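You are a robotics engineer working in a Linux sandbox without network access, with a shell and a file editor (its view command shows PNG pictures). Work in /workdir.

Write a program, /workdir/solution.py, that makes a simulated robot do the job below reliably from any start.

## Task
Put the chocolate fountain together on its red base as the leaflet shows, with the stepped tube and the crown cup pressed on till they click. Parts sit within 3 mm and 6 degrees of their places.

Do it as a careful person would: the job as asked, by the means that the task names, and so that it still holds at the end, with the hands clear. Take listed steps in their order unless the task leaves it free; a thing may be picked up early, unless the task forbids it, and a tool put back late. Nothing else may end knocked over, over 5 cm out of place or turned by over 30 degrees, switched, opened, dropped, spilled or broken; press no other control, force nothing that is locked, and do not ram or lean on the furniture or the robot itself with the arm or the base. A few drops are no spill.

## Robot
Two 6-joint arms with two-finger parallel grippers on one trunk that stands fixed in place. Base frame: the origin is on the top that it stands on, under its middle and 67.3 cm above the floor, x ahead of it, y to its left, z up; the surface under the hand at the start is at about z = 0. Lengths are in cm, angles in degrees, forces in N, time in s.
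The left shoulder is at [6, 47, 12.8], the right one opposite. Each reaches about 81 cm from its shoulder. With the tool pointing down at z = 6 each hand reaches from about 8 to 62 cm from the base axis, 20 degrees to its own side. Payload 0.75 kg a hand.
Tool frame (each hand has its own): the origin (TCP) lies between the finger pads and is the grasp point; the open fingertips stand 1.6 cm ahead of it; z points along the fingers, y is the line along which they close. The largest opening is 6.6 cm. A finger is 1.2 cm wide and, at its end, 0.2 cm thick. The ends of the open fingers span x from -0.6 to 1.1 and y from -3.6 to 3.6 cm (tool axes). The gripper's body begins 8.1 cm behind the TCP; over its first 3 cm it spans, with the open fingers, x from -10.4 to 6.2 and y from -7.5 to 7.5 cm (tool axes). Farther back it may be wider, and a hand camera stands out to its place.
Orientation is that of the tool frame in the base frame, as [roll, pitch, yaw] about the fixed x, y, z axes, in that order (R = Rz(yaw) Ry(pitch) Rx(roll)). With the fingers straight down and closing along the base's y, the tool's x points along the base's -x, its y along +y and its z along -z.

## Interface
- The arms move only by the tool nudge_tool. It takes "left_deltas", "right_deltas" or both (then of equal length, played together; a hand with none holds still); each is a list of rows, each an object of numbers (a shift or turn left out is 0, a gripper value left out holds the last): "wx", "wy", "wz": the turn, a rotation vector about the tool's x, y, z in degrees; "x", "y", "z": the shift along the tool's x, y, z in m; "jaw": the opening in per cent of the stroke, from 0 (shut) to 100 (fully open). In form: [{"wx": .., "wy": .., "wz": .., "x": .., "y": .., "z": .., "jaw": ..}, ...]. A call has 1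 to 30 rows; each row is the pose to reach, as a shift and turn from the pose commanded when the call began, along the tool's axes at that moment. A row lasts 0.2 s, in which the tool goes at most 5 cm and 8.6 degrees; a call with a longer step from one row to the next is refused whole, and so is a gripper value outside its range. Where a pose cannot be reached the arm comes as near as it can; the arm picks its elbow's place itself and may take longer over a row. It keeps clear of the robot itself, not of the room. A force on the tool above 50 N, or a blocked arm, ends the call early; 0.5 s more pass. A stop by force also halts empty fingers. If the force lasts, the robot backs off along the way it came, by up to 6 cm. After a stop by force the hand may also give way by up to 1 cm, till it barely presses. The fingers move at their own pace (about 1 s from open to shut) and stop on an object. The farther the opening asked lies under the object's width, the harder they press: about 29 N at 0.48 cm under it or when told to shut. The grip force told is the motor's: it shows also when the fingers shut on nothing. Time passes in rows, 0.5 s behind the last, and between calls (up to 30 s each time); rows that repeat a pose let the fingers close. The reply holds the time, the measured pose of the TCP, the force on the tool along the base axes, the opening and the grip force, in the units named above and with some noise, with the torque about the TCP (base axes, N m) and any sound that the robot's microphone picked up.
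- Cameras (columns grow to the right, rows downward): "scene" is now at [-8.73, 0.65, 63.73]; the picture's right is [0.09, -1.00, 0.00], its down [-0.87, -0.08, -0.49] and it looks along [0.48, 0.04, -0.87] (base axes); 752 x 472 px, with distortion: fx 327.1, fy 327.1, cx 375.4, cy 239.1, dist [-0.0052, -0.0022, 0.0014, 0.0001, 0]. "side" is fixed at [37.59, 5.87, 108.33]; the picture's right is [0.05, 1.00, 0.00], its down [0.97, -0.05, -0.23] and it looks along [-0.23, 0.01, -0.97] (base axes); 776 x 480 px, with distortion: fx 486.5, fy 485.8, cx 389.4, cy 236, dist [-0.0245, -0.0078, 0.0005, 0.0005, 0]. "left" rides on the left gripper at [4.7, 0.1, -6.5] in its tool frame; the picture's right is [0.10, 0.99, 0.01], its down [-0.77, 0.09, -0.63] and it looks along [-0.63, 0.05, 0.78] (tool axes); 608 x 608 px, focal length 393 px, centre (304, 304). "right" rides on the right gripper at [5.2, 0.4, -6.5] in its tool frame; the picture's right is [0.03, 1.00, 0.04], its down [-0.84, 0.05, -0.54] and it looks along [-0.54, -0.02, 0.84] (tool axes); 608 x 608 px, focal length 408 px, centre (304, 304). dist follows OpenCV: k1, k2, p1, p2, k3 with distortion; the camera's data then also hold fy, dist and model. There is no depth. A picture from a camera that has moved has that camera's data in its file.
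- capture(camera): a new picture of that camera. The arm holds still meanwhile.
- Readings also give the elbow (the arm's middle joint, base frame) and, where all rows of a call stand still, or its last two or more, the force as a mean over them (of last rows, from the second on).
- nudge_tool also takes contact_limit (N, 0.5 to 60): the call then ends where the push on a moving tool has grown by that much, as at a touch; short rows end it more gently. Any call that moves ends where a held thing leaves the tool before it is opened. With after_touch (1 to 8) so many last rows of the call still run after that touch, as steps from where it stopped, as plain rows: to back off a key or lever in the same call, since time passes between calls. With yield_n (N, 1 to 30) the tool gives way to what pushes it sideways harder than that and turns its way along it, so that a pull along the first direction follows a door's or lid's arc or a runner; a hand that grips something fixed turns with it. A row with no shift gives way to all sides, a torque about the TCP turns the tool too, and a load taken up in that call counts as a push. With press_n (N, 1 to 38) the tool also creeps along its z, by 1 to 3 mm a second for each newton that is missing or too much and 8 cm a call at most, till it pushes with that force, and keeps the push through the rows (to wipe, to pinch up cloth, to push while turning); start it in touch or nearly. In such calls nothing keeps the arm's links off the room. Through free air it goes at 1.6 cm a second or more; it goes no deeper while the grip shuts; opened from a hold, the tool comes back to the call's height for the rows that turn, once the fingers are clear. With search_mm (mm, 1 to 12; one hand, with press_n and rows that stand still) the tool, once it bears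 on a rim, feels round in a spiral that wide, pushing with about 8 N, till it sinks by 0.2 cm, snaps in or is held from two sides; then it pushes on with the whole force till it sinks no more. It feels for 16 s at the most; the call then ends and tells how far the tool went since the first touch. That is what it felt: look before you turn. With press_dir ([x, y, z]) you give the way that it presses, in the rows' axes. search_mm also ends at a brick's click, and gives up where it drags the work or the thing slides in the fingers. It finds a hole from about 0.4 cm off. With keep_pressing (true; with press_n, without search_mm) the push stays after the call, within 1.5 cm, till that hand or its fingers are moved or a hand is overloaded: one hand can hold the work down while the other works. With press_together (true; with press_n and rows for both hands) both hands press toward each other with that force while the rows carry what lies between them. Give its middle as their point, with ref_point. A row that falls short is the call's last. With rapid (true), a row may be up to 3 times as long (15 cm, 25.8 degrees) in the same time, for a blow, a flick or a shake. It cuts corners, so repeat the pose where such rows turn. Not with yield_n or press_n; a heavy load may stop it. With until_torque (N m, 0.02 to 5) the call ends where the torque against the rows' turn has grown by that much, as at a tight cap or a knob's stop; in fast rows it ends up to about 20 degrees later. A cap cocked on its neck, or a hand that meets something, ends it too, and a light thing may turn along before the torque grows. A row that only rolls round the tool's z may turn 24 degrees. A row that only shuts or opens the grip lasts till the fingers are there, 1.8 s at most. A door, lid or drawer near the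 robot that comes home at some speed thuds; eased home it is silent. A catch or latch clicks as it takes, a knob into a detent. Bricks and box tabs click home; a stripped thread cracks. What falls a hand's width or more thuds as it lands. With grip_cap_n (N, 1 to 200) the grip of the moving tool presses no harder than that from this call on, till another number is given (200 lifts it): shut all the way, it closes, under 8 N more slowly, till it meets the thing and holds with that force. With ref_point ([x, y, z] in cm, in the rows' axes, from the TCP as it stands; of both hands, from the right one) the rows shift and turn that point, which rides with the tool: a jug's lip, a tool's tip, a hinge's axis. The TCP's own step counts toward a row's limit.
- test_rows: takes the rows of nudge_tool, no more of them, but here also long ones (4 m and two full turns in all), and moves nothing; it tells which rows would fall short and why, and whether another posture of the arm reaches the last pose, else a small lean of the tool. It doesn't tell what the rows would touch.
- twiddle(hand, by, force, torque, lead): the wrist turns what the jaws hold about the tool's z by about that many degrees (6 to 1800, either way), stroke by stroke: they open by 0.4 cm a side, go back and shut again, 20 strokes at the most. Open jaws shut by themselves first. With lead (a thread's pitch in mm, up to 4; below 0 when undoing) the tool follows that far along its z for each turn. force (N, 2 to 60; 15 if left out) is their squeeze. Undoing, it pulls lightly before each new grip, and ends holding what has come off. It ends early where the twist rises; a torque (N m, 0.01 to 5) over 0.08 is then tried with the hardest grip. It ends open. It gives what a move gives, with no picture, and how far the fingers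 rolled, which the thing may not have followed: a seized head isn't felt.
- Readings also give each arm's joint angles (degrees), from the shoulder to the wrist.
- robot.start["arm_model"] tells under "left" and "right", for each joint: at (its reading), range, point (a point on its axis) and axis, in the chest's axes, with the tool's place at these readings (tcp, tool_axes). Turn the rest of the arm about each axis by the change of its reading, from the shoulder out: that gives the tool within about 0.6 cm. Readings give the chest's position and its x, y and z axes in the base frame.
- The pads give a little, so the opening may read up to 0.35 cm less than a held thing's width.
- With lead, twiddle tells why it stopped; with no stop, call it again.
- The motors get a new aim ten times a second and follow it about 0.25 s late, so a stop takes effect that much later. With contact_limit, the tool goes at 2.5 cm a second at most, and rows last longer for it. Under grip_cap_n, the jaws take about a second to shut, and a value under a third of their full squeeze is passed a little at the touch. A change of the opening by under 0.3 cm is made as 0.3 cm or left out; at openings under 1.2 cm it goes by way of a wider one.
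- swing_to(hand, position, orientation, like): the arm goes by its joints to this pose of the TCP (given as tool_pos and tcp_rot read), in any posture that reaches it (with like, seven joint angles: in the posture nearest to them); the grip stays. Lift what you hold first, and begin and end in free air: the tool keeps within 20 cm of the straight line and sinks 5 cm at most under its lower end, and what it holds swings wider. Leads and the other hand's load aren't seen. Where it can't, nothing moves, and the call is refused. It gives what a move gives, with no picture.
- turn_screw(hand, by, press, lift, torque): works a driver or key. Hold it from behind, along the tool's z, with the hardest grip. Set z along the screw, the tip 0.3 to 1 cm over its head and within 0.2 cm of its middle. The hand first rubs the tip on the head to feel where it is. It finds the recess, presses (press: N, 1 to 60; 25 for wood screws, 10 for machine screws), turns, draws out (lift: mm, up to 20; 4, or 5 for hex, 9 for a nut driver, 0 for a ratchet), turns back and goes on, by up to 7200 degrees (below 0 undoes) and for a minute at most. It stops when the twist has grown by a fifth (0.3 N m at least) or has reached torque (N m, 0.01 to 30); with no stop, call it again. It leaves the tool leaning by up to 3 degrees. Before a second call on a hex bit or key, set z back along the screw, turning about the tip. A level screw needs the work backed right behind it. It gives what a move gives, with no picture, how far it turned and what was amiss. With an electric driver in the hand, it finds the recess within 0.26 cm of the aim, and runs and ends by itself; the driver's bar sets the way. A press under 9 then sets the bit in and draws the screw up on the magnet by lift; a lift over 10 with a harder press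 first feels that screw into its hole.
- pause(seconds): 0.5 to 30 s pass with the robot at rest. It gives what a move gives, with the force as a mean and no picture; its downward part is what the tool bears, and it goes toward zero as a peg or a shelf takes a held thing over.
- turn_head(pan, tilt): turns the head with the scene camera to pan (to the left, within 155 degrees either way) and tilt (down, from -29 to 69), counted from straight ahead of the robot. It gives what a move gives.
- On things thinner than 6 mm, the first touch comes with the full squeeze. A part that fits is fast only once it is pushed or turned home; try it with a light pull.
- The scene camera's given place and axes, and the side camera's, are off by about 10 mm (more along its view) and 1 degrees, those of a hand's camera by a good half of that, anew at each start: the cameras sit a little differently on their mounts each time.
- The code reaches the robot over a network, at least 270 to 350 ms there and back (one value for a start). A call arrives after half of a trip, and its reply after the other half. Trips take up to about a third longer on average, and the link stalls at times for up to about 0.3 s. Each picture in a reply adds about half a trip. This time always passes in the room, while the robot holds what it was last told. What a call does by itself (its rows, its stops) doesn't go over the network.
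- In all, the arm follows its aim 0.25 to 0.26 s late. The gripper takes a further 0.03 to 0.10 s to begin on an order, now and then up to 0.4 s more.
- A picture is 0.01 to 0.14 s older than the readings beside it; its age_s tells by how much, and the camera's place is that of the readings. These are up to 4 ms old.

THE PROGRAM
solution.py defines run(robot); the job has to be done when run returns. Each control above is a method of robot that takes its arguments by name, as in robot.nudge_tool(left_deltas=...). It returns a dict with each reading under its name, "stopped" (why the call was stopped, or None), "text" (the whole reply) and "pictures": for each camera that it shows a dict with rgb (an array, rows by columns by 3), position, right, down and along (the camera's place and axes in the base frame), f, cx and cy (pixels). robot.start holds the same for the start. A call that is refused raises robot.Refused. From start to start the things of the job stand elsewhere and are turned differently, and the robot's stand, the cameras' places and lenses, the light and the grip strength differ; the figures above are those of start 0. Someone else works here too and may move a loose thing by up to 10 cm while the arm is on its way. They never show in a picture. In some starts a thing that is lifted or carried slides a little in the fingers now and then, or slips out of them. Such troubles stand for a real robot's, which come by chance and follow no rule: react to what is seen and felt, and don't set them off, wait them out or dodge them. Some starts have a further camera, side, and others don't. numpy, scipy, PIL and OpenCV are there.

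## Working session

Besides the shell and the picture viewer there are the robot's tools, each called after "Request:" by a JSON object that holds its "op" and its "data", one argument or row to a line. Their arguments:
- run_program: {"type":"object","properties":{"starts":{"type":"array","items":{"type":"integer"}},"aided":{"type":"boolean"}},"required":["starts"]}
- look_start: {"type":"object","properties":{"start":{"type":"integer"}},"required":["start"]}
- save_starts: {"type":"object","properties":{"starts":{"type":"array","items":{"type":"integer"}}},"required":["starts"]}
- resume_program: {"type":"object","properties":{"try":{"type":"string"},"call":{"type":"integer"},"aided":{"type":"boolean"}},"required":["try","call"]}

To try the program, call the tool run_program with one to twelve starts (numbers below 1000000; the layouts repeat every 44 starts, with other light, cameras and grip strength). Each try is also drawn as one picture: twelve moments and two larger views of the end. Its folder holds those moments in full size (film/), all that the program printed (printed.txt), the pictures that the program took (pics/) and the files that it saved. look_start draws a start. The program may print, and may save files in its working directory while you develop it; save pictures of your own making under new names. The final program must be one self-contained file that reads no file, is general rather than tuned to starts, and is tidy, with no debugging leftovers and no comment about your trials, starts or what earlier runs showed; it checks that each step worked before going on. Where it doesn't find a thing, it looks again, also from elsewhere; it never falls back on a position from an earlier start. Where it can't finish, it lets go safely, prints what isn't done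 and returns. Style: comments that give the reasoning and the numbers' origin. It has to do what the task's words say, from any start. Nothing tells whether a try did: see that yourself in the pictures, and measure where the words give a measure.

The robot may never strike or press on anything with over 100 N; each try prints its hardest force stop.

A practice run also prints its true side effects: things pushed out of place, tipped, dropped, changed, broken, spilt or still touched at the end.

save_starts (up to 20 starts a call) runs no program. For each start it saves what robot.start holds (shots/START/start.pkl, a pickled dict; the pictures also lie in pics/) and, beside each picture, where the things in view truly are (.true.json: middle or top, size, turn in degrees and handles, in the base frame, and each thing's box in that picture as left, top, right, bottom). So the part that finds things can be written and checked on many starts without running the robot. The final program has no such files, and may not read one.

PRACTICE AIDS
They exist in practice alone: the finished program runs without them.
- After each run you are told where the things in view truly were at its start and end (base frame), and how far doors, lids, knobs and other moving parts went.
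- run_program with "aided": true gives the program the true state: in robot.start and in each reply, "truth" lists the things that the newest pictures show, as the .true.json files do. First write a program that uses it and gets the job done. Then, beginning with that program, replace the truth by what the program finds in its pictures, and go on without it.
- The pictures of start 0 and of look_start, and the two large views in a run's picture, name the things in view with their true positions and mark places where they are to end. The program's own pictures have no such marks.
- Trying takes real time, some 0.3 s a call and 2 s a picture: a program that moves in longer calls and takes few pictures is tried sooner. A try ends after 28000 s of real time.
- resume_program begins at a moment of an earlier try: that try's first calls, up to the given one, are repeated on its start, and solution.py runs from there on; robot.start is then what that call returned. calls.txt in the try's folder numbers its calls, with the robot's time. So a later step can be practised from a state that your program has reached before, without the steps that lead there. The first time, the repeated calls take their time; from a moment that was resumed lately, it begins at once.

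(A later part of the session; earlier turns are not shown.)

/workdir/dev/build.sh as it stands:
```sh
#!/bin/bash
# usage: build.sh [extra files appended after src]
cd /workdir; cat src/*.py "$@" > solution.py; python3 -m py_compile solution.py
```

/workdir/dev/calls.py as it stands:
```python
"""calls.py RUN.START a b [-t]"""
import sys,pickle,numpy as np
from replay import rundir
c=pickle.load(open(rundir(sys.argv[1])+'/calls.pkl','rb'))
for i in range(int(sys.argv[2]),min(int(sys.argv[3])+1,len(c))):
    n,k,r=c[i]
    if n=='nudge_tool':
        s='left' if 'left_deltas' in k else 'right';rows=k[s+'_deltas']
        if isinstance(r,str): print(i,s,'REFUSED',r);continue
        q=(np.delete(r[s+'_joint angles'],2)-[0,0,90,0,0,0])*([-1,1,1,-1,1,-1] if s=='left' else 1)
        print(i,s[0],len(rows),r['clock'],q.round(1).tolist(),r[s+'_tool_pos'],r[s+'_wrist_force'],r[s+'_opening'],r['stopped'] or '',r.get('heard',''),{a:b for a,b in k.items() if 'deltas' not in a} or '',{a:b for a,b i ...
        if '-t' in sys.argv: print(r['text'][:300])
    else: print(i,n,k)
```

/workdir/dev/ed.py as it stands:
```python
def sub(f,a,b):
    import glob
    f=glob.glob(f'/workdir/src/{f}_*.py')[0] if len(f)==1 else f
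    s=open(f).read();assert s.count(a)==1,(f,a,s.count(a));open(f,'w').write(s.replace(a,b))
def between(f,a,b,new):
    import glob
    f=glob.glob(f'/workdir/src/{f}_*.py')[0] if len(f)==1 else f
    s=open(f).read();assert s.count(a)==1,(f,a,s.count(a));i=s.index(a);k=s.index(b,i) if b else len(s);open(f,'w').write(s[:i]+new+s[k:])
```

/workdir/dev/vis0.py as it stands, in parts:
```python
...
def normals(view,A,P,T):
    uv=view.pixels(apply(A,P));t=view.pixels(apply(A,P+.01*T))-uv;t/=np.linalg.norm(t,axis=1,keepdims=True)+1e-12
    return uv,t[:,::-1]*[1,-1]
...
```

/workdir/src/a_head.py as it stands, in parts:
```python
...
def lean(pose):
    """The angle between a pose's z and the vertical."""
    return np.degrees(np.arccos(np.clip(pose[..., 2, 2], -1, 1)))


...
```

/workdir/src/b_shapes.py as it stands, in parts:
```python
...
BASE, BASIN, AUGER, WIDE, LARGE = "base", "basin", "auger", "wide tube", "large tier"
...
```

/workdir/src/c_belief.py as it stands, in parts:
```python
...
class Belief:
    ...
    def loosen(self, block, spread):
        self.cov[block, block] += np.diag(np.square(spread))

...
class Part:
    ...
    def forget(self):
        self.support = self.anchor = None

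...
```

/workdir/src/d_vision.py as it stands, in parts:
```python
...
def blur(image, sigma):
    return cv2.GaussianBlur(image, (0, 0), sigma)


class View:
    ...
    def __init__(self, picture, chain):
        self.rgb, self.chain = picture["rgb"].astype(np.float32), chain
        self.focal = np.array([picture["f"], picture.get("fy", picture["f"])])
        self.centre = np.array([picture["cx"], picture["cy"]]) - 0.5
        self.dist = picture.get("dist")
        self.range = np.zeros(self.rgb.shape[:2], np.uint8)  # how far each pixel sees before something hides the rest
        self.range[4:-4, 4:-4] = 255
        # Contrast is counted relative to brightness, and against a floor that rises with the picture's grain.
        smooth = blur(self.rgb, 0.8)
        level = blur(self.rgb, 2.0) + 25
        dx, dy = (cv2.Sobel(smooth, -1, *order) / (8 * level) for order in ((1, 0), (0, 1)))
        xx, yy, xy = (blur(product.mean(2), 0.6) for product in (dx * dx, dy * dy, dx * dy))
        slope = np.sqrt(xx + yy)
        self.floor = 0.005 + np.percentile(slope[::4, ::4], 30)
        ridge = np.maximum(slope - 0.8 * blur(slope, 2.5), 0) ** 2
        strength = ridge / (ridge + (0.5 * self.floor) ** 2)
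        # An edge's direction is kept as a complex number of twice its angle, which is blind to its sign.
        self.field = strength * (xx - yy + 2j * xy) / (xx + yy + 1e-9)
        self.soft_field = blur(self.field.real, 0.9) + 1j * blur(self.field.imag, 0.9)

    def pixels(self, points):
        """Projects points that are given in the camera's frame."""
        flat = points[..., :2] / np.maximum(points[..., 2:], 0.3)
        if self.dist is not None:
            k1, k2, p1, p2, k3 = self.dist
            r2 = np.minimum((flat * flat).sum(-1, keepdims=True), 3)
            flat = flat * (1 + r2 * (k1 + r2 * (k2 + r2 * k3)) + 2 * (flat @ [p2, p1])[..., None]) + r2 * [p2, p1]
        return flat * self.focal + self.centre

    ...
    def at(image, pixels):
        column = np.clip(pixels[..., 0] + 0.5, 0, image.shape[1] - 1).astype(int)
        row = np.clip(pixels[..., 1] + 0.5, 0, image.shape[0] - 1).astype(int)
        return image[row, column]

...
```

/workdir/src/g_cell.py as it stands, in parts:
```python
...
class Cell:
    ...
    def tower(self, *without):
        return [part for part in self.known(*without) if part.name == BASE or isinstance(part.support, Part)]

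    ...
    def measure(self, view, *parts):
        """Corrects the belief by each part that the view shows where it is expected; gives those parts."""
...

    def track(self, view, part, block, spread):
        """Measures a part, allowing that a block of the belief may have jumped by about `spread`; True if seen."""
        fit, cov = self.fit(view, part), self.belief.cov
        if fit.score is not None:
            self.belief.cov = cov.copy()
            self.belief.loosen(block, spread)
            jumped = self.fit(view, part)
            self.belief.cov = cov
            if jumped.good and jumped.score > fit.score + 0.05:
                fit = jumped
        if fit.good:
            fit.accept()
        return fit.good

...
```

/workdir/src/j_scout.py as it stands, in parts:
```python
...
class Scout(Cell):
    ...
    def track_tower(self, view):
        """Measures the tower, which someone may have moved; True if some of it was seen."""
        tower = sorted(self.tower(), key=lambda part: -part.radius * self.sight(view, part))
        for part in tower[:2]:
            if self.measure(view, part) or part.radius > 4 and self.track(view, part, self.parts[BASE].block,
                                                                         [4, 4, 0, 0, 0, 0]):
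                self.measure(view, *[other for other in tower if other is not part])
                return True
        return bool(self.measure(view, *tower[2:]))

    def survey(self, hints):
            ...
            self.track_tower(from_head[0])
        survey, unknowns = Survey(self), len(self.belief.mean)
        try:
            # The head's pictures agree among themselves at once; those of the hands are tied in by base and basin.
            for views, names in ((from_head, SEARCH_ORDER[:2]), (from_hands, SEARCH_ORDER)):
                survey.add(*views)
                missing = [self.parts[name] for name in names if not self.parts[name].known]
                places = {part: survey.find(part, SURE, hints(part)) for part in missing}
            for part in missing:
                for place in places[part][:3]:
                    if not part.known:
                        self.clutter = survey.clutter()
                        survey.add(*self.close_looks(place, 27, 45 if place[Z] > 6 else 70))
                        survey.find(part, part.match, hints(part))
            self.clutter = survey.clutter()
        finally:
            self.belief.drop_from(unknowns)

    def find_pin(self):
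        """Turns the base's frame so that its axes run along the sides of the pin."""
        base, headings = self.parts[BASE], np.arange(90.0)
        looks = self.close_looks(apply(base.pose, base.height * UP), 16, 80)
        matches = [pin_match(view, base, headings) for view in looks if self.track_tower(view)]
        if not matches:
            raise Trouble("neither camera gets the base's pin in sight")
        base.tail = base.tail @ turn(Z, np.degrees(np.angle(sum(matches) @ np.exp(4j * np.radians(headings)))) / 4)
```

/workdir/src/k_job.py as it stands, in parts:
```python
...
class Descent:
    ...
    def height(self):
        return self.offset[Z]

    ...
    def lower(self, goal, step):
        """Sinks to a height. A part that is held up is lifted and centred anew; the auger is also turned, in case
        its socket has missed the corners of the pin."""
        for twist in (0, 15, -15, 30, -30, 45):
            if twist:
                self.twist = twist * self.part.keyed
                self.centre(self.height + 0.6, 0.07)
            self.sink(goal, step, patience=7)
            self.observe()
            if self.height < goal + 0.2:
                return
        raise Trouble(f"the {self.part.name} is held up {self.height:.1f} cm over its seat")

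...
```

```bash
cd /workdir && grep -E "^(!|==|surveyed| gripped| picked|  find)" runs/024_start166/log.txt | head -22 | cut -c1-170; echo; grep -E "^(!|==|surveyed|  find|    auger guide)" runs/024_start156/log.txt | tail -8 | cut -c1-170; grep -E "^    auger guide" runs/024_start156/log.txt; echo; grep -c STALL runs/02[34]_*/log.txt | sed 's/runs.0//;s/.log.txt//' | tr '\n' ' '; grep -h "pressed RIM" runs/02[34]_*/log.txt | wc -l; cd dev; python3 calls.py 24.166 76 82 | cut -c1-170; python3 calls.py 24.166 148 154 | cut -c1-170
```

```text
  find auger 53 0.45 False [[52.0, -16.0, 9.0], [19.0, 29.0, 8.0], [39.0, 55.0, 9.0]]
  find auger 61 0.3 True [[52.0, -16.0, 9.0], [39.0, 55.0, 8.0], [55.0, -30.0, 9.0]]
surveyed 61 size [0.95 0.91] table 0.11 cpu 66
== basin 69 left 118 ease 0.52 [-121.    7.   28.   17.   78.   32.]  cpu 67
 gripped 79 2.98 33.0
! 81 Trouble: the basin has left the fingers.
  find stepped tube 127 0.45 False [[24.0, -18.0, 2.0], [51.0, -17.0, 2.0], [19.0, 28.0, 4.0]]
  find auger 127 0.45 False [[52.0, -16.0, 9.0], [19.0, 29.0, 8.0], [37.0, -31.0, 9.0]]
  find stepped tube 135 0.3 True [[24.0, -18.0, 2.0], [51.0, -17.0, 2.0], [58.0, -31.0, 5.0]]
  find auger 143 0.3 True [[52.0, -16.0, 9.0], [56.0, -30.0, 8.0], [36.0, -32.0, 8.0]]
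surveyed 143 size [0.95 0.91] table 0.02 cpu 130
== basin 143 left 118 ease 0.52 [-121.    7.   28.   17.   78.   31.]  cpu 130
 gripped 152 2.98 33.1
! 154 Trouble: the basin has left the fingers.
  find stepped tube 200 0.45 False [[24.0, -18.0, 2.0], [51.0, -16.0, 2.0], [19.0, 28.0, 4.0]]
  find auger 200 0.45 False [[52.0, -16.0, 9.0], [19.0, 29.0, 8.0], [56.0, -30.0, 8.0]]
  find stepped tube 208 0.3 True [[24.0, -18.0, 2.0], [51.0, -16.0, 2.0], [58.0, -31.0, 5.0]]
  find auger 216 0.3 True [[52.0, -16.0, 9.0], [39.0, 55.0, 9.0], [37.0, -32.0, 8.0]]
surveyed 216 size [0.95 0.91] table 0.01 cpu 193
== basin 216 left 118 ease 0.52 [-121.    6.   29.   17.   78.   31.]  cpu 193
 gripped 226 2.98 32.7
 picked 2.95 [ 0.04  0.    0.01  0.14 -0.04  0.  ] 

== middle tier 375 right 36 ease 0.68 [  35.   17.   28.   35.   90. -150.]  cpu 74
== small tier 477 left 34 ease 0.63 [ -70.   35.   -1.   33.  103. -146.]  cpu 80
== crown cup 537 right 50 ease 0.64 [ 60.  27.   1. -34.  86. 130.]  cpu 83
! 584 Trouble: neither arm gets at the auger guide.
surveyed 628 size [0.86 0.95] table -0.07 cpu 99
    auger guide [13.95 33.58  1.92] 0  
== auger guide 628 left 40 ease 0.33 [-106.    2.   45.   25.   88. -158.]  cpu 99
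! 696 The fountain is put together.
    auger guide [13.97 33.71  1.95] 180  
    auger guide [13.95 33.58  1.92] 0  

23_start137:0 23_start138:0 23_start142:0 23_start145:0 23_start146:1 23_start147:0 23_start148:0 23_start149:0 23_start151:0 23_start152:0 23_start153:1 23_start43:1 24_start154:0 24_start155:0 24_start156:0 24_start158:0 24_start159:0 24_start161:0 24_start162:0 24_start163:0 24_start164:1 24_start165:6 24_start166:1 24_start168:0 1
76 l 3 256.3 [-117.1, 10.9, 35.7, 18.4, 66.4, 30.4] [-0.27, 22.12, 1.57] [-0.6, 0.0, 2.1] 5.12    
77 l 1 257.4 [-117.1, 10.8, 35.9, 18.2, 66.5, 30.0] [-0.21, 22.29, 1.57] [-2.0, -1.6, -1.2] 5.12    
78 capture {'camera': 'left'}
79 l 1 260.0 [-117.1, 10.7, 36.1, 18.1, 66.5, 29.9] [-0.16, 22.43, 1.58] [-1.9, -3.1, 0.4] 2.98    
80 capture {'camera': 'left'}
81 l 6 262.2 [-117.0, 6.0, 34.2, 17.2, 73.0, 32.4] [-0.2, 22.49, 4.93] [0.2, -0.2, -2.5] 0.0 stopped in row 5 (left hand): the held thing left the tool; the commanded pos
82 l 1 263.9 [-117.0, 6.0, 34.2, 17.2, 73.1, 32.4] [-0.19, 22.49, 4.93] [0.5, 1.1, -0.7] 5.15    
148 l 4 498.9 [-118.8, 8.4, 33.4, 16.9, 71.2, 31.0] [-1.39, 22.15, 3.82] [0.3, -0.7, 2.0] 5.12    
149 capture {'camera': 'left'}
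150 l 3 500.9 [-117.2, 10.4, 36.5, 18.2, 66.1, 30.0] [-0.16, 22.52, 1.56] [-1.3, -0.5, 6.4] 5.12    
151 capture {'camera': 'left'}
152 l 1 503.0 [-116.9, 10.4, 36.6, 18.3, 66.1, 30.2] [-0.02, 22.48, 1.55] [0.5, 1.8, 5.6] 2.98    
153 capture {'camera': 'left'}
154 l 5 505.4 [-116.9, 3.6, 33.9, 16.8, 75.5, 33.2] [-0.05, 22.78, 6.37] [-0.3, -0.2, -2.2] 0.0 stopped in row 5 (left hand): the held thing left the tool; the commanded 
```

```bash
cd /workdir/dev && python3 calls.py 24.166 224 229 | cut -c1-130; grep -E "^(!|==| STALL| released| picked| pressed)" ../runs/024_start165/log.txt | grep -B2 -A1 STALL | cut -c1-150; python3 replay.py 24.166 80 153 227 229 -s0.7
```

```text
224 l 1 739.9 [-117.3, 10.0, 37.2, 18.2, 66.1, 29.8] [-0.04, 22.85, 1.55] [-1.8, -0.1, 4.0] 5.12    
225 capture {'camera': 'left'}
226 l 1 742.5 [-117.3, 10.1, 37.2, 18.3, 66.1, 30.2] [-0.01, 22.85, 1.54] [-1.9, -0.9, 4.9] 2.98    
227 capture {'camera': 'left'}
228 l 6 745.1 [-117.2, 3.4, 34.5, 17.0, 75.8, 33.3] [0.12, 23.17, 6.36] [0.1, -0.4, -4.9] 2.98    
229 capture {'camera': 'left'}
== basin 62 left 105 ease 0.68 [-64.  -4.  37.  16.  49. 116.]  cpu 73
 picked 2.71 [ 0.   -0.   -0.35  0.03 -0.29  0.  ] 
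 STALL 102 0.2 [-0.14 -0.07  1.36] lean 0.4 F [  5.6 -14.5   3.8]
 STALL 126 0.2 [ 0.04 -0.08  1.3 ] lean 0.4 F [ 4.9 -9.9  1. ]
 STALL 147 0.2 [0.34 0.22 1.42] lean 0.5 F [ 4.8 -6.9  5.7]
 STALL 166 0.2 [-0.13 -0.08  1.32] lean 0.5 F [  6.  -12.4   2.6]
 STALL 187 0.2 [-0.15  0.01  1.26] lean 0.3 F [  7.4 -16.4   5.2]
 released basin [-0.02 -0.22 -0.11] lean 0.3 HOME 
--
== stepped tube 418 right 18 ease 0.68 [ 39.  41. -30. -14.  96. -39.]  cpu 92
 picked 3.18 [-0.07  0.   -0.05  0.12 -0.02 -0.  ] 
 STALL 492 0.2 [0.08 0.03 0.23] lean 0.1 F [-2.9 -2.   3.4]
 pressed  500 True [41.25 -0.41 17.89] [ 0.  -1.3  2.3] 3.09
```

View /workdir/v/m.png

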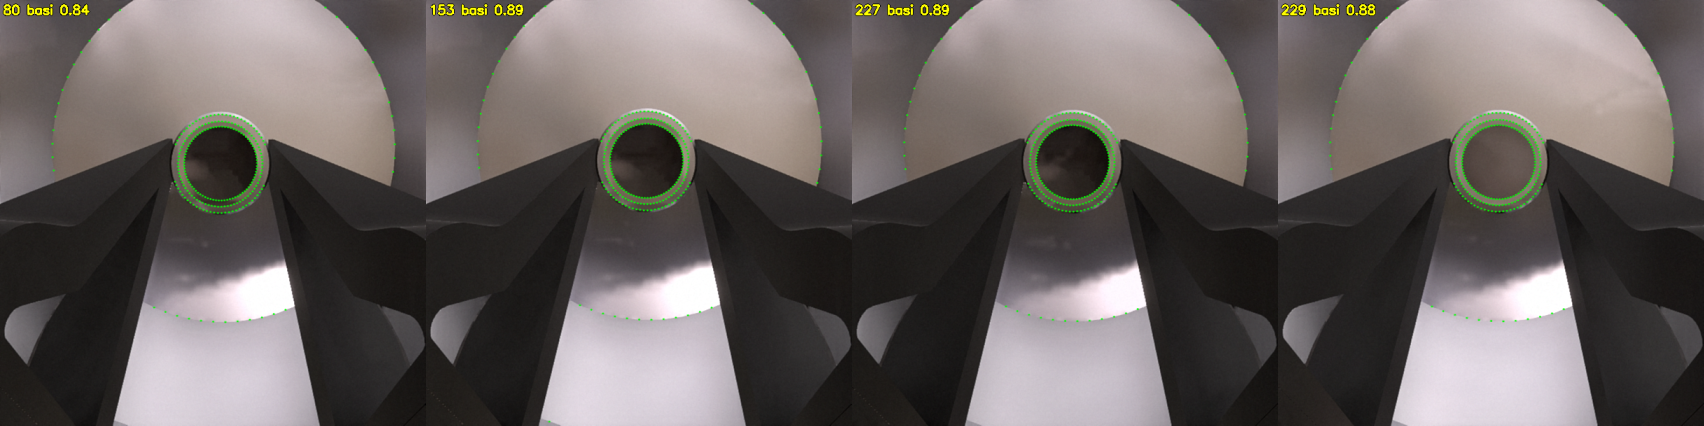

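```bash
cd /workdir && sed -n '/^== basin/,/STALL 126/p' runs/024_start165/log.txt | cut -c1-140 | head -52
```

```text
== basin 62 left 105 ease 0.68 [-64.  -4.  37.  16.  49. 116.]  cpu 73
   # 65 l basi 0.77
   # 67 l basi 0.78 basi 0.78
   # 70 l basi 0.78 basi 0.79
 gripped 71 2.69 32.4
   # 72 l basi 0.87
   # 74 l basi 0.49 basi 0.83
 picked 2.71 [ 0.   -0.   -0.35  0.03 -0.29  0.  ] 
 brought 76 [-57.  39. -40.   9.  79. 140.]
 aimed right True [ 38.  -1.  -0.  29.  50. 132.] [ -3. -12.  29.]
   # 79 r base 0.37 base 0.37 base 0.54
   # 80 l basi 0.77 basi 0.77
   # 81 r basi 0.81 basi 0.81
 seen [-0.19 -0.27  5.48] lean 0.1 F [-3.7  6.6 -3.1] hand [ 0.   -0.   -0.35 -0.   -0.28] 
   # 84 l basi 0.84 basi 0.84
   # 85 r basi 0.79 basi 0.80
 seen [ 0.05 -0.02  4.01] lean 0.2 F [ 4.7 -7.5 -0.1] hand [ 0.   -0.   -0.35 -0.01 -0.27] 
    down [0.13 0.2  2.97] lean 0.2 F [ 4.9 -6.7 -1. ]
    down [0.08 0.01 2.47] lean 0.5 F [ 0.4 -0.2 -0.6]
    down [-0.12  0.04  1.95] lean 0.4 F [-3.4  5.7 -2.1]
 sunk 88 2.25 [-0.12  0.04  1.95] lean 0.4 F [-3.4  5.7 -2.1]
   # 89 l base 0.30 basi 0.82 basi 0.82
   # 90 r basi 0.81 basi 0.79
 seen [-0.13  0.05  1.95] lean 0.4 F [-3.4  5.7 -2.1] hand [ 0.   -0.   -0.35 -0.02 -0.29] 
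   # 92 l base 0.24 basi 0.82 basi 0.82
   # 93 r basi 0.79 basi 0.78
 seen [0.01 0.06 1.89] lean 0.2 F [-0.8  1.8 -0.6] hand [ 0.   -0.   -0.35 -0.01 -0.28] 
    down [ 0.1  -0.12  1.46] lean 0.3 F [ 1.  -1.6 -0.6]
    down [-0.02 -0.27  1.09] lean 0.5 F [ 2.5 -5.3  1.4]
    down [-0.05 -0.33  1.  ] lean 0.7 F [ 4.5 -5.9  2.9]
    down [-0.06 -0.32  0.99] lean 0.7 F [  6.4 -12.    4. ]
    down [-0.13 -0.13  1.27] lean 0.1 F [ 2.8 -6.2  2.2]
    down [-0.14 -0.11  1.28] lean 0.0 F [ 2.7 -9.1  4.2]
    down [-0.12 -0.09  1.35] lean 0.2 F [  6.2 -11.3   2. ]
    down [-0.13 -0.09  1.35] lean 0.4 F [-1.2 -1.3  3.1]
    down [-0.14 -0.07  1.36] lean 0.4 F [  5.6 -14.5   3.8]
 STALL 102 0.2 [-0.14 -0.07  1.36] lean 0.4 F [  5.6 -14.5   3.8]
   # 103 l base 0.25 basi 0.81 basi 0.81
   # 104 r basi 0.80 basi 0.80
 seen [-0.14 -0.07  1.36] lean 0.4 F [  5.6 -14.5   3.8] hand [ 0.    0.   -0.35 -0.02 -0.17] 
   # 106 l base 0.30 basi 0.84 basi 0.84
   # 107 r basi 0.76 basi 0.78
 seen [-0.12 -0.2   1.21] lean 0.9 F [ 4.5 -6.6  1.2] hand [-0.    0.   -0.35 -0.   -0.18] 
   # 114 l base 0.24 basi 0.81 basi 0.81
   # 115 r basi 0.79 basi 0.80
 seen [ 0.05 -0.03  1.91] lean 0.2 F [ 3.1 -5.7 -3.2] hand [ 0.   -0.   -0.35  0.02 -0.13] 
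    down [0.27 0.01 1.96] lean 0.5 F [-0.1  1.2 -1.1]
    down [-0.19  0.2   1.56] lean 0.7 F [ 4.7 -6.9 -1.6]
    down [-0.   -0.29  1.59] lean 0.6 F [ 0.6 -1.2 -0.2]
    down [-0.08 -0.11  1.3 ] lean 0.3 F [ 1.4 -3.3  1.2]
    down [-0.09 -0.11  1.3 ] lean 0.3 F [ 0.3 -1.5  1.5]
    down [-0.09 -0.07  1.36] lean 0.1 F [-2.   1.5 -0.2]
```

```bash
cd /workdir && sed -n '/^surveyed/,/^== basin/p' runs/024_start165/log.txt | grep -E "surveyed|base|aimed" | cut -c1-140; sed -n '/STALL 187/,/released/p' runs/024_start165/log.txt | cut -c1-120 | tail -14; cd dev;  python3 replay.py 24.165 79 89 92 104 -s0.75
```

```text
surveyed 56 size [0.87 0.88] table -0.23 cpu 72
    base [40.85  0.16  4.18] 0  
 aimed left True [ -48.   19.   -4.  -22.   40. -141.] [-1.  3. 16.]
   # 58 l base 0.93 crow 0.77 base 0.93
 aimed right True [ 43.  24. -15.  26.  54. 121.] [-0. -3. 16.]
   # 61 r base 0.93 step 0.76 base 0.93
   # 191 l base 0.14 basi 0.86 basi 0.86
   # 192 r basi 0.79 basi 0.79
 seen [-0.07  0.01  1.23] lean 0.7 F [-0.2 -0.1 -2.2] hand [ 0.01  0.   -0.35  0.17  0.32] 
    down [-0.01 -0.15  1.04] lean 0.4 F [-3.3  2.9  0.1]
    down [ 0.03 -0.23  0.74] lean 0.6 F [ 3.1 -5.1  1. ]
    down [ 0.02 -0.15  0.47] lean 0.2 F [ 3.7 -6.7  0.6]
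    down [-0.   -0.16 -0.04] lean 0.3 F [  5.3 -11.2   4. ]
 sunk 196 0.2 [-0.   -0.16 -0.04] lean 0.3 F [  5.3 -11.2   4. ]
   # 197 l base 0.13 basi 0.87 basi 0.87
   # 198 r basi 0.77 basi 0.78
 seen [ 0.   -0.16 -0.03] lean 0.4 F [  5.3 -11.2   4. ] hand [ 0.    0.   -0.35  0.18  0.43] 
   # 202 l base 0.20 basi 0.77 basi 0.82
   # 203 r base 0.51 basi 0.75 basi 0.76
 released basin [-0.02 -0.22 -0.11] lean 0.3 HOME 
```

View /workdir/v/m.png

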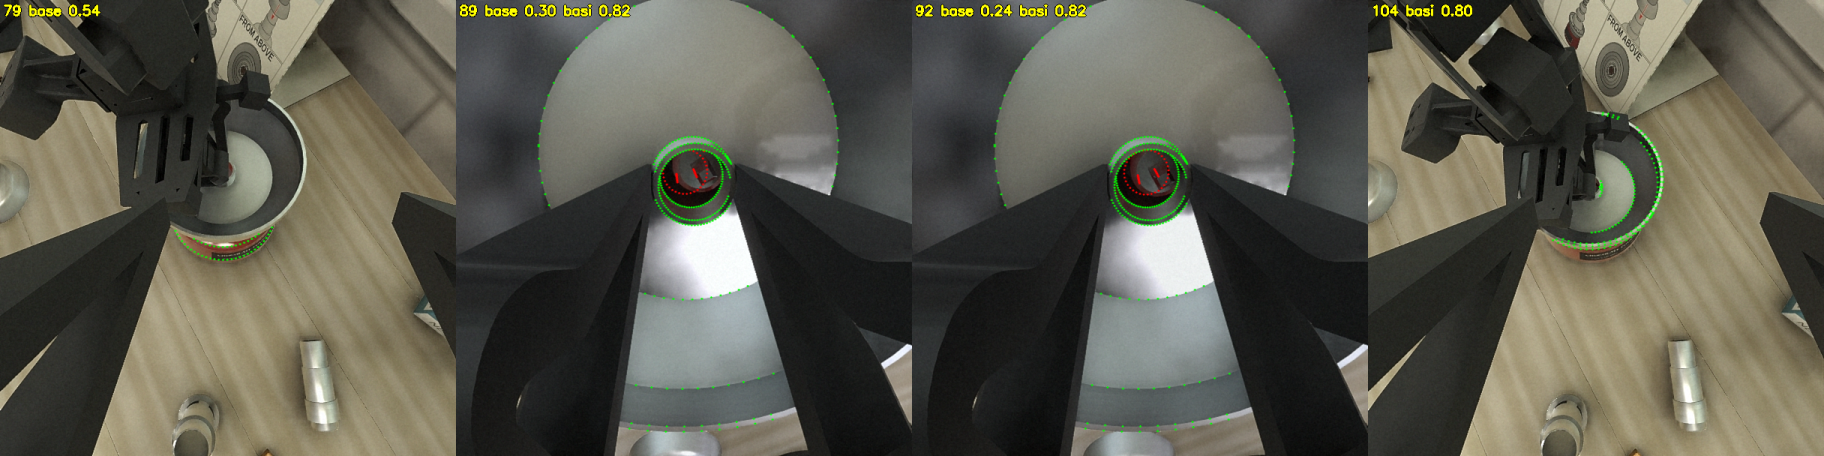

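```bash
cd /workdir && for d in runs/02[34]_*; do sed -n '/^== basin/,/released basin/p' $d/log.txt | awk -v n=${d##*start} '/aimed/{a=$0; sub(/.*\] \[/,"[",a)} /# .*base/{for(i=1;i<NF;i++) if($i=="base"){s=s" "$3 $(i+1);break}} END{print n,a,substr(s,1,70)}'; done; grep -n "rgb\|field" src/*.py | cut -c1-150
```

```text
137 [  0. -15.  20.]  r0.55 r0.57 l0.68 l0.78 r0.63
138 [ -3. -10.  23.]  l0.65 l0.86 l0.90 l0.92 l0.94 l0.66
142 [  0. -13.  29.]  r0.64 r0.65 l0.33 l0.31 l0.61 l0.81
145 [-12.   0.  29.]  r0.42 r0.36 l0.55 l0.72 l0.81 l0.70 l0.71 r0.58
146 [ 4. 14. 20.]  r0.57 l0.70 r0.59 l0.38 r0.60 l0.42 l0.39 r0.49 l0.83 l0.65 r0.39 r0.
147 [  3. -12.  30.]  r0.45 l0.75 l0.76 l0.80 l0.65
148 [ 7. 12. 20.]  l0.66 l0.67 l0.60 l0.53 l0.53 r0.70 l0.60 r0.61
149 [  4. -14.  20.]  r0.69 r0.71 r0.69 l0.70 r0.55 l0.74 r0.55 l0.77 l0.60 r0.75
151 [  4. -14.  20.]  r0.71 r0.73 r0.73 l0.53 r0.53 l0.56 r0.61 l0.52 l0.77 r0.77
152 [  0. -15.  21.]  r0.58 l0.39 r0.62 l0.43 r0.60 l0.64 r0.53 l0.68 r0.54 l0.44 l0.90 r0.
153 [-2. 10. 23.]  r0.72 r0.42 r0.72 r0.73 r0.74 r0.65
43 [ -0. -12.  30.]  r0.51 r0.54 l0.62 l0.67 l0.62 l0.67
154  
155 [  0. -10.  23.]  l0.50 l0.62 l0.69 l0.78 l0.85
156 [ -0. -10.  23.]  l0.52 l0.79 l0.91 l0.89 l0.86 l0.65 r0.45
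158 [  0. -13.  30.]  r0.59 r0.59 l0.36 l0.55 l0.54 l0.75
159 [  0. -10.  23.]  l0.82 l0.82 l0.82 l0.82 l0.79 l0.63
161 [-14.  -4.  21.]  r0.51 r0.54 r0.55 l0.34 r0.50 l0.45 r0.52 l0.61 l0.64 r0.75
162 [  3. -12.  29.]  r0.47 r0.47 l0.52 l0.73 l0.76 l0.82 l0.80 r0.49
163 [  3. -10.  23.]  l0.54 l0.52 l0.58 l0.79
164 [  6. -11.  29.]  l0.71 l0.66 l0.81 r0.59
165 [ -3. -12.  29.]  r0.37 l0.30 l0.24 l0.25 l0.30 l0.24 l0.36 l0.28 l0.24 l0.31 l0.28 l0.
166 [ -3. -12.  30.]  r0.55 l0.74 r0.56 l0.83 l0.99 l0.99 l0.99 l0.76 r0.66
168 [  4. -14.  20.]  r0.50 r0.52 r0.51 l0.69 r0.40 l0.67 r0.42 l0.74 l0.85 r0.61
src/d_vision.py:16:        self.rgb, self.chain = picture["rgb"].astype(np.float32), chain
src/d_vision.py:20:        self.range = np.zeros(self.rgb.shape[:2], np.uint8)  # how far each pixel sees before something hides the rest
src/d_vision.py:23:        smooth = blur(self.rgb, 0.8)
src/d_vision.py:24:        level = blur(self.rgb, 2.0) + 25
src/d_vision.py:32:        self.field = strength * (xx - yy + 2j * xy) / (xx + yy + 1e-9)
src/d_vision.py:33:        self.soft_field = blur(self.field.real, 0.9) + 1j * blur(self.field.imag, 0.9)
src/d_vision.py:56:    def agreement(self, field, pixels, normals):
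src/d_vision.py:58:        return (self.at(field, pixels) * ((normals[..., 0] - 1j * normals[..., 1]) ** 2).astype(np.complex64)).real
src/d_vision.py:81:        cut = cv2.remap(self.rgb, grid.reshape(len(pixels), -1, 2).astype(np.float32), None, cv2.INTER_LINEAR,
src/d_vision.py:122:        score = view.agreement(view.soft_field, moved, normals).mean(1) - 0.006 * (trials ** 2).sum(1)
src/d_vision.py:147:        self.score = float(view.agreement(view.field, self.pixels, self.normals).mean())
src/d_vision.py:199:    bright = blur(view.rgb.max(2), 1.2)
src/d_vision.py:201:    stencil = View({"rgb": blur(np.dstack([200.0 * dark] * 3), 1), "f": view.focal[0], "cx": view.centre[0] + 0.5,
src/h_survey.py:19:    glare = view.rgb.max(2) > 248
src/h_survey.py:24:    smooth = np.log(blur(view.rgb, 1.3) + 25)
src/j_scout.py:15:    brightness, match = np.log(view.rgb[..., 1:].sum(2) + 30), 0
```

```bash
cd /workdir/dev && python3 - <<'E'
from ed import *
sub('d','self.rgb, self.chain = picture["rgb"].astype(np.float32), chain','self.rgb, self.chain = picture["rgb"], chain')
sub('d','return cv2.GaussianBlur(image, (0, 0), sigma)','return cv2.GaussianBlur(np.float32(image), (0, 0), sigma)')
between('d',"        # An edge's direction is kept","    def pixels(",'''        # An edge's direction is kept as a vector at twice its angle, which is blind to its sign, and in hundredths,
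        # so that the many views of a survey take little memory.
        field = np.dstack([xx - yy, 2 * xy]) * (100 * strength / (xx + yy + 1e-9))[..., None]
        self.field, self.soft_field = np.int8(field.round()), np.int8(blur(field, 0.9).round())

''')
sub('d','''        return (self.at(field, pixels) * ((normals[..., 0] - 1j * normals[..., 1]) ** 2).astype(np.complex64)).real
''','''        edge, (x, y) = self.at(field, pixels), np.moveaxis(np.float32(normals), -1, 0)
        return (edge[..., 0] * (x * x - y * y) + edge[..., 1] * (2 * x * y)) / 100
''')
sub('d','''        return image[row, column]''','''        return image.reshape(-1, *image.shape[2:]).take(row * image.shape[1] + column, 0)''')
sub('d','''        cut = cv2.remap(self.rgb, grid.reshape(len(pixels), -1, 2).astype(np.float32), None, cv2.INTER_LINEAR,''',
'''        cut = cv2.remap(np.float32(self.rgb), np.float32(grid).reshape(len(pixels), -1, 2), None, cv2.INTER_LINEAR,''')
sub('d','(blur(product.mean(2), 0.6) for product in (dx * dx, dy * dy, dx * dy))','(blur(term.mean(2), 0.6) for term in (dx * dx, dy * dy, dx * dy))')
sub('j','np.arange(90.0)','np.arange(0.0, 90, 3)')
sub('j','''            for part in missing:
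                for place in''','''            for part in missing:
                if part.known and lean(part.pose) > 135:  # from afar, a slim part looks much the same either way up
                    part.forget()
                for place in''')
sub('k','''        """Sinks to a height. A part that is held up is lifted and centred anew; the auger is also turned, in case
        its socket has missed the corners of the pin."""''','''        """Sinks to a height. If the part is held up, the tower's place is doubted, and the part is lifted and
        centred anew; the auger is also turned, in case its socket has missed the corners of the pin."""''')
sub('k','''                self.twist = twist * self.part.keyed
''','''                self.twist = twist * self.part.keyed
                self.cell.belief.loosen(self.cell.parts[BASE].block, [0.2, 0.2, 0, 0, 0, 0])
''')
E
cd .. && dev/build.sh dev/log.py dev/harness.py && cd dev && time python3 mem.py 24.155 90 && python3 replay.py 24.165 115 -c -f62 2>&1 | grep -A12 "STALL 102" | cut -c1-130
```

```text
wake 7 peak 149 now 101
bare_wood 49 peak 227 now 186
bare_wood 49 peak 250 now 188
find 57 peak 263 now 209
survey 57 peak 263 now 209
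pin_match 61 peak 263 now 209
pin_match 64 peak 263 now 209

real	0m51.470s
user	1m30.215s
sys	0m0.650s
```

```bash
cd /workdir/dev && python3 replay.py 24.165 115 -c -f62 2>&1 | cut -c1-130 | tail -22
```

```text
DIVERGED at 83 nudge_tool capture
DIVERGED at 84 capture nudge_tool
== basin 62 left 105 ease 0.68 [-64.  -4.  37.  16.  49. 116.]  cpu 1
   # 65 l basi 0.77
   # 67 l basi 0.78 basi 0.78
   # 70 l basi 0.78 basi 0.79
 gripped 71 2.69 32.4
   # 72 l basi 0.87
   # 74 l basi 0.46 basi 0.83
 picked 2.71 [ 0.   -0.   -0.35  0.03 -0.29 -0.  ] 
 brought 76 [-57.  39. -40.   9.  79. 140.]
 aimed right True [ 38.  -1.  -0.  29.  50. 132.] [ -3. -12.  29.]
   # 79 r base 0.37 base 0.37 base 0.39
   # 80 l basi 0.77 basi 0.77
   # 81 r base 0.36 basi 0.82 basi 0.82
 seen [-0.19  0.13  5.48] lean 0.2 F [-3.7  6.6 -3.1] hand [ 0.   -0.   -0.35  0.01 -0.3 ] 
```

```bash
cd /workdir/dev && python3 - <<'E'
from ed import *
sub('g','''    def track(self, view, part, block, spread):
        """Measures a part, allowing that a block of the belief may have jumped by about `spread`; True if seen."""''',
'''    def track(self, view, part, block, spread, gain=0.05):
        """Measures a part; True if it is seen. A block of the belief may jump by about `spread`, if that makes the
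        match better by `gain`."""''')
sub('g','fit.score + 0.05:','fit.score + gain:')
between('j','''        for part in tower[:2]:''','''                self.measure(view, *[other''','''        place, moved = self.parts[BASE].block, [4, 4, 0, 0, 0, 0]
        for part in tower[:2]:
            if self.measure(view, part) or part.radius > 4 and self.track(view, part, place, moved, gain=0.25):
''')
E
cd .. && dev/build.sh dev/log.py dev/harness.py
```

```text
(no output)
```

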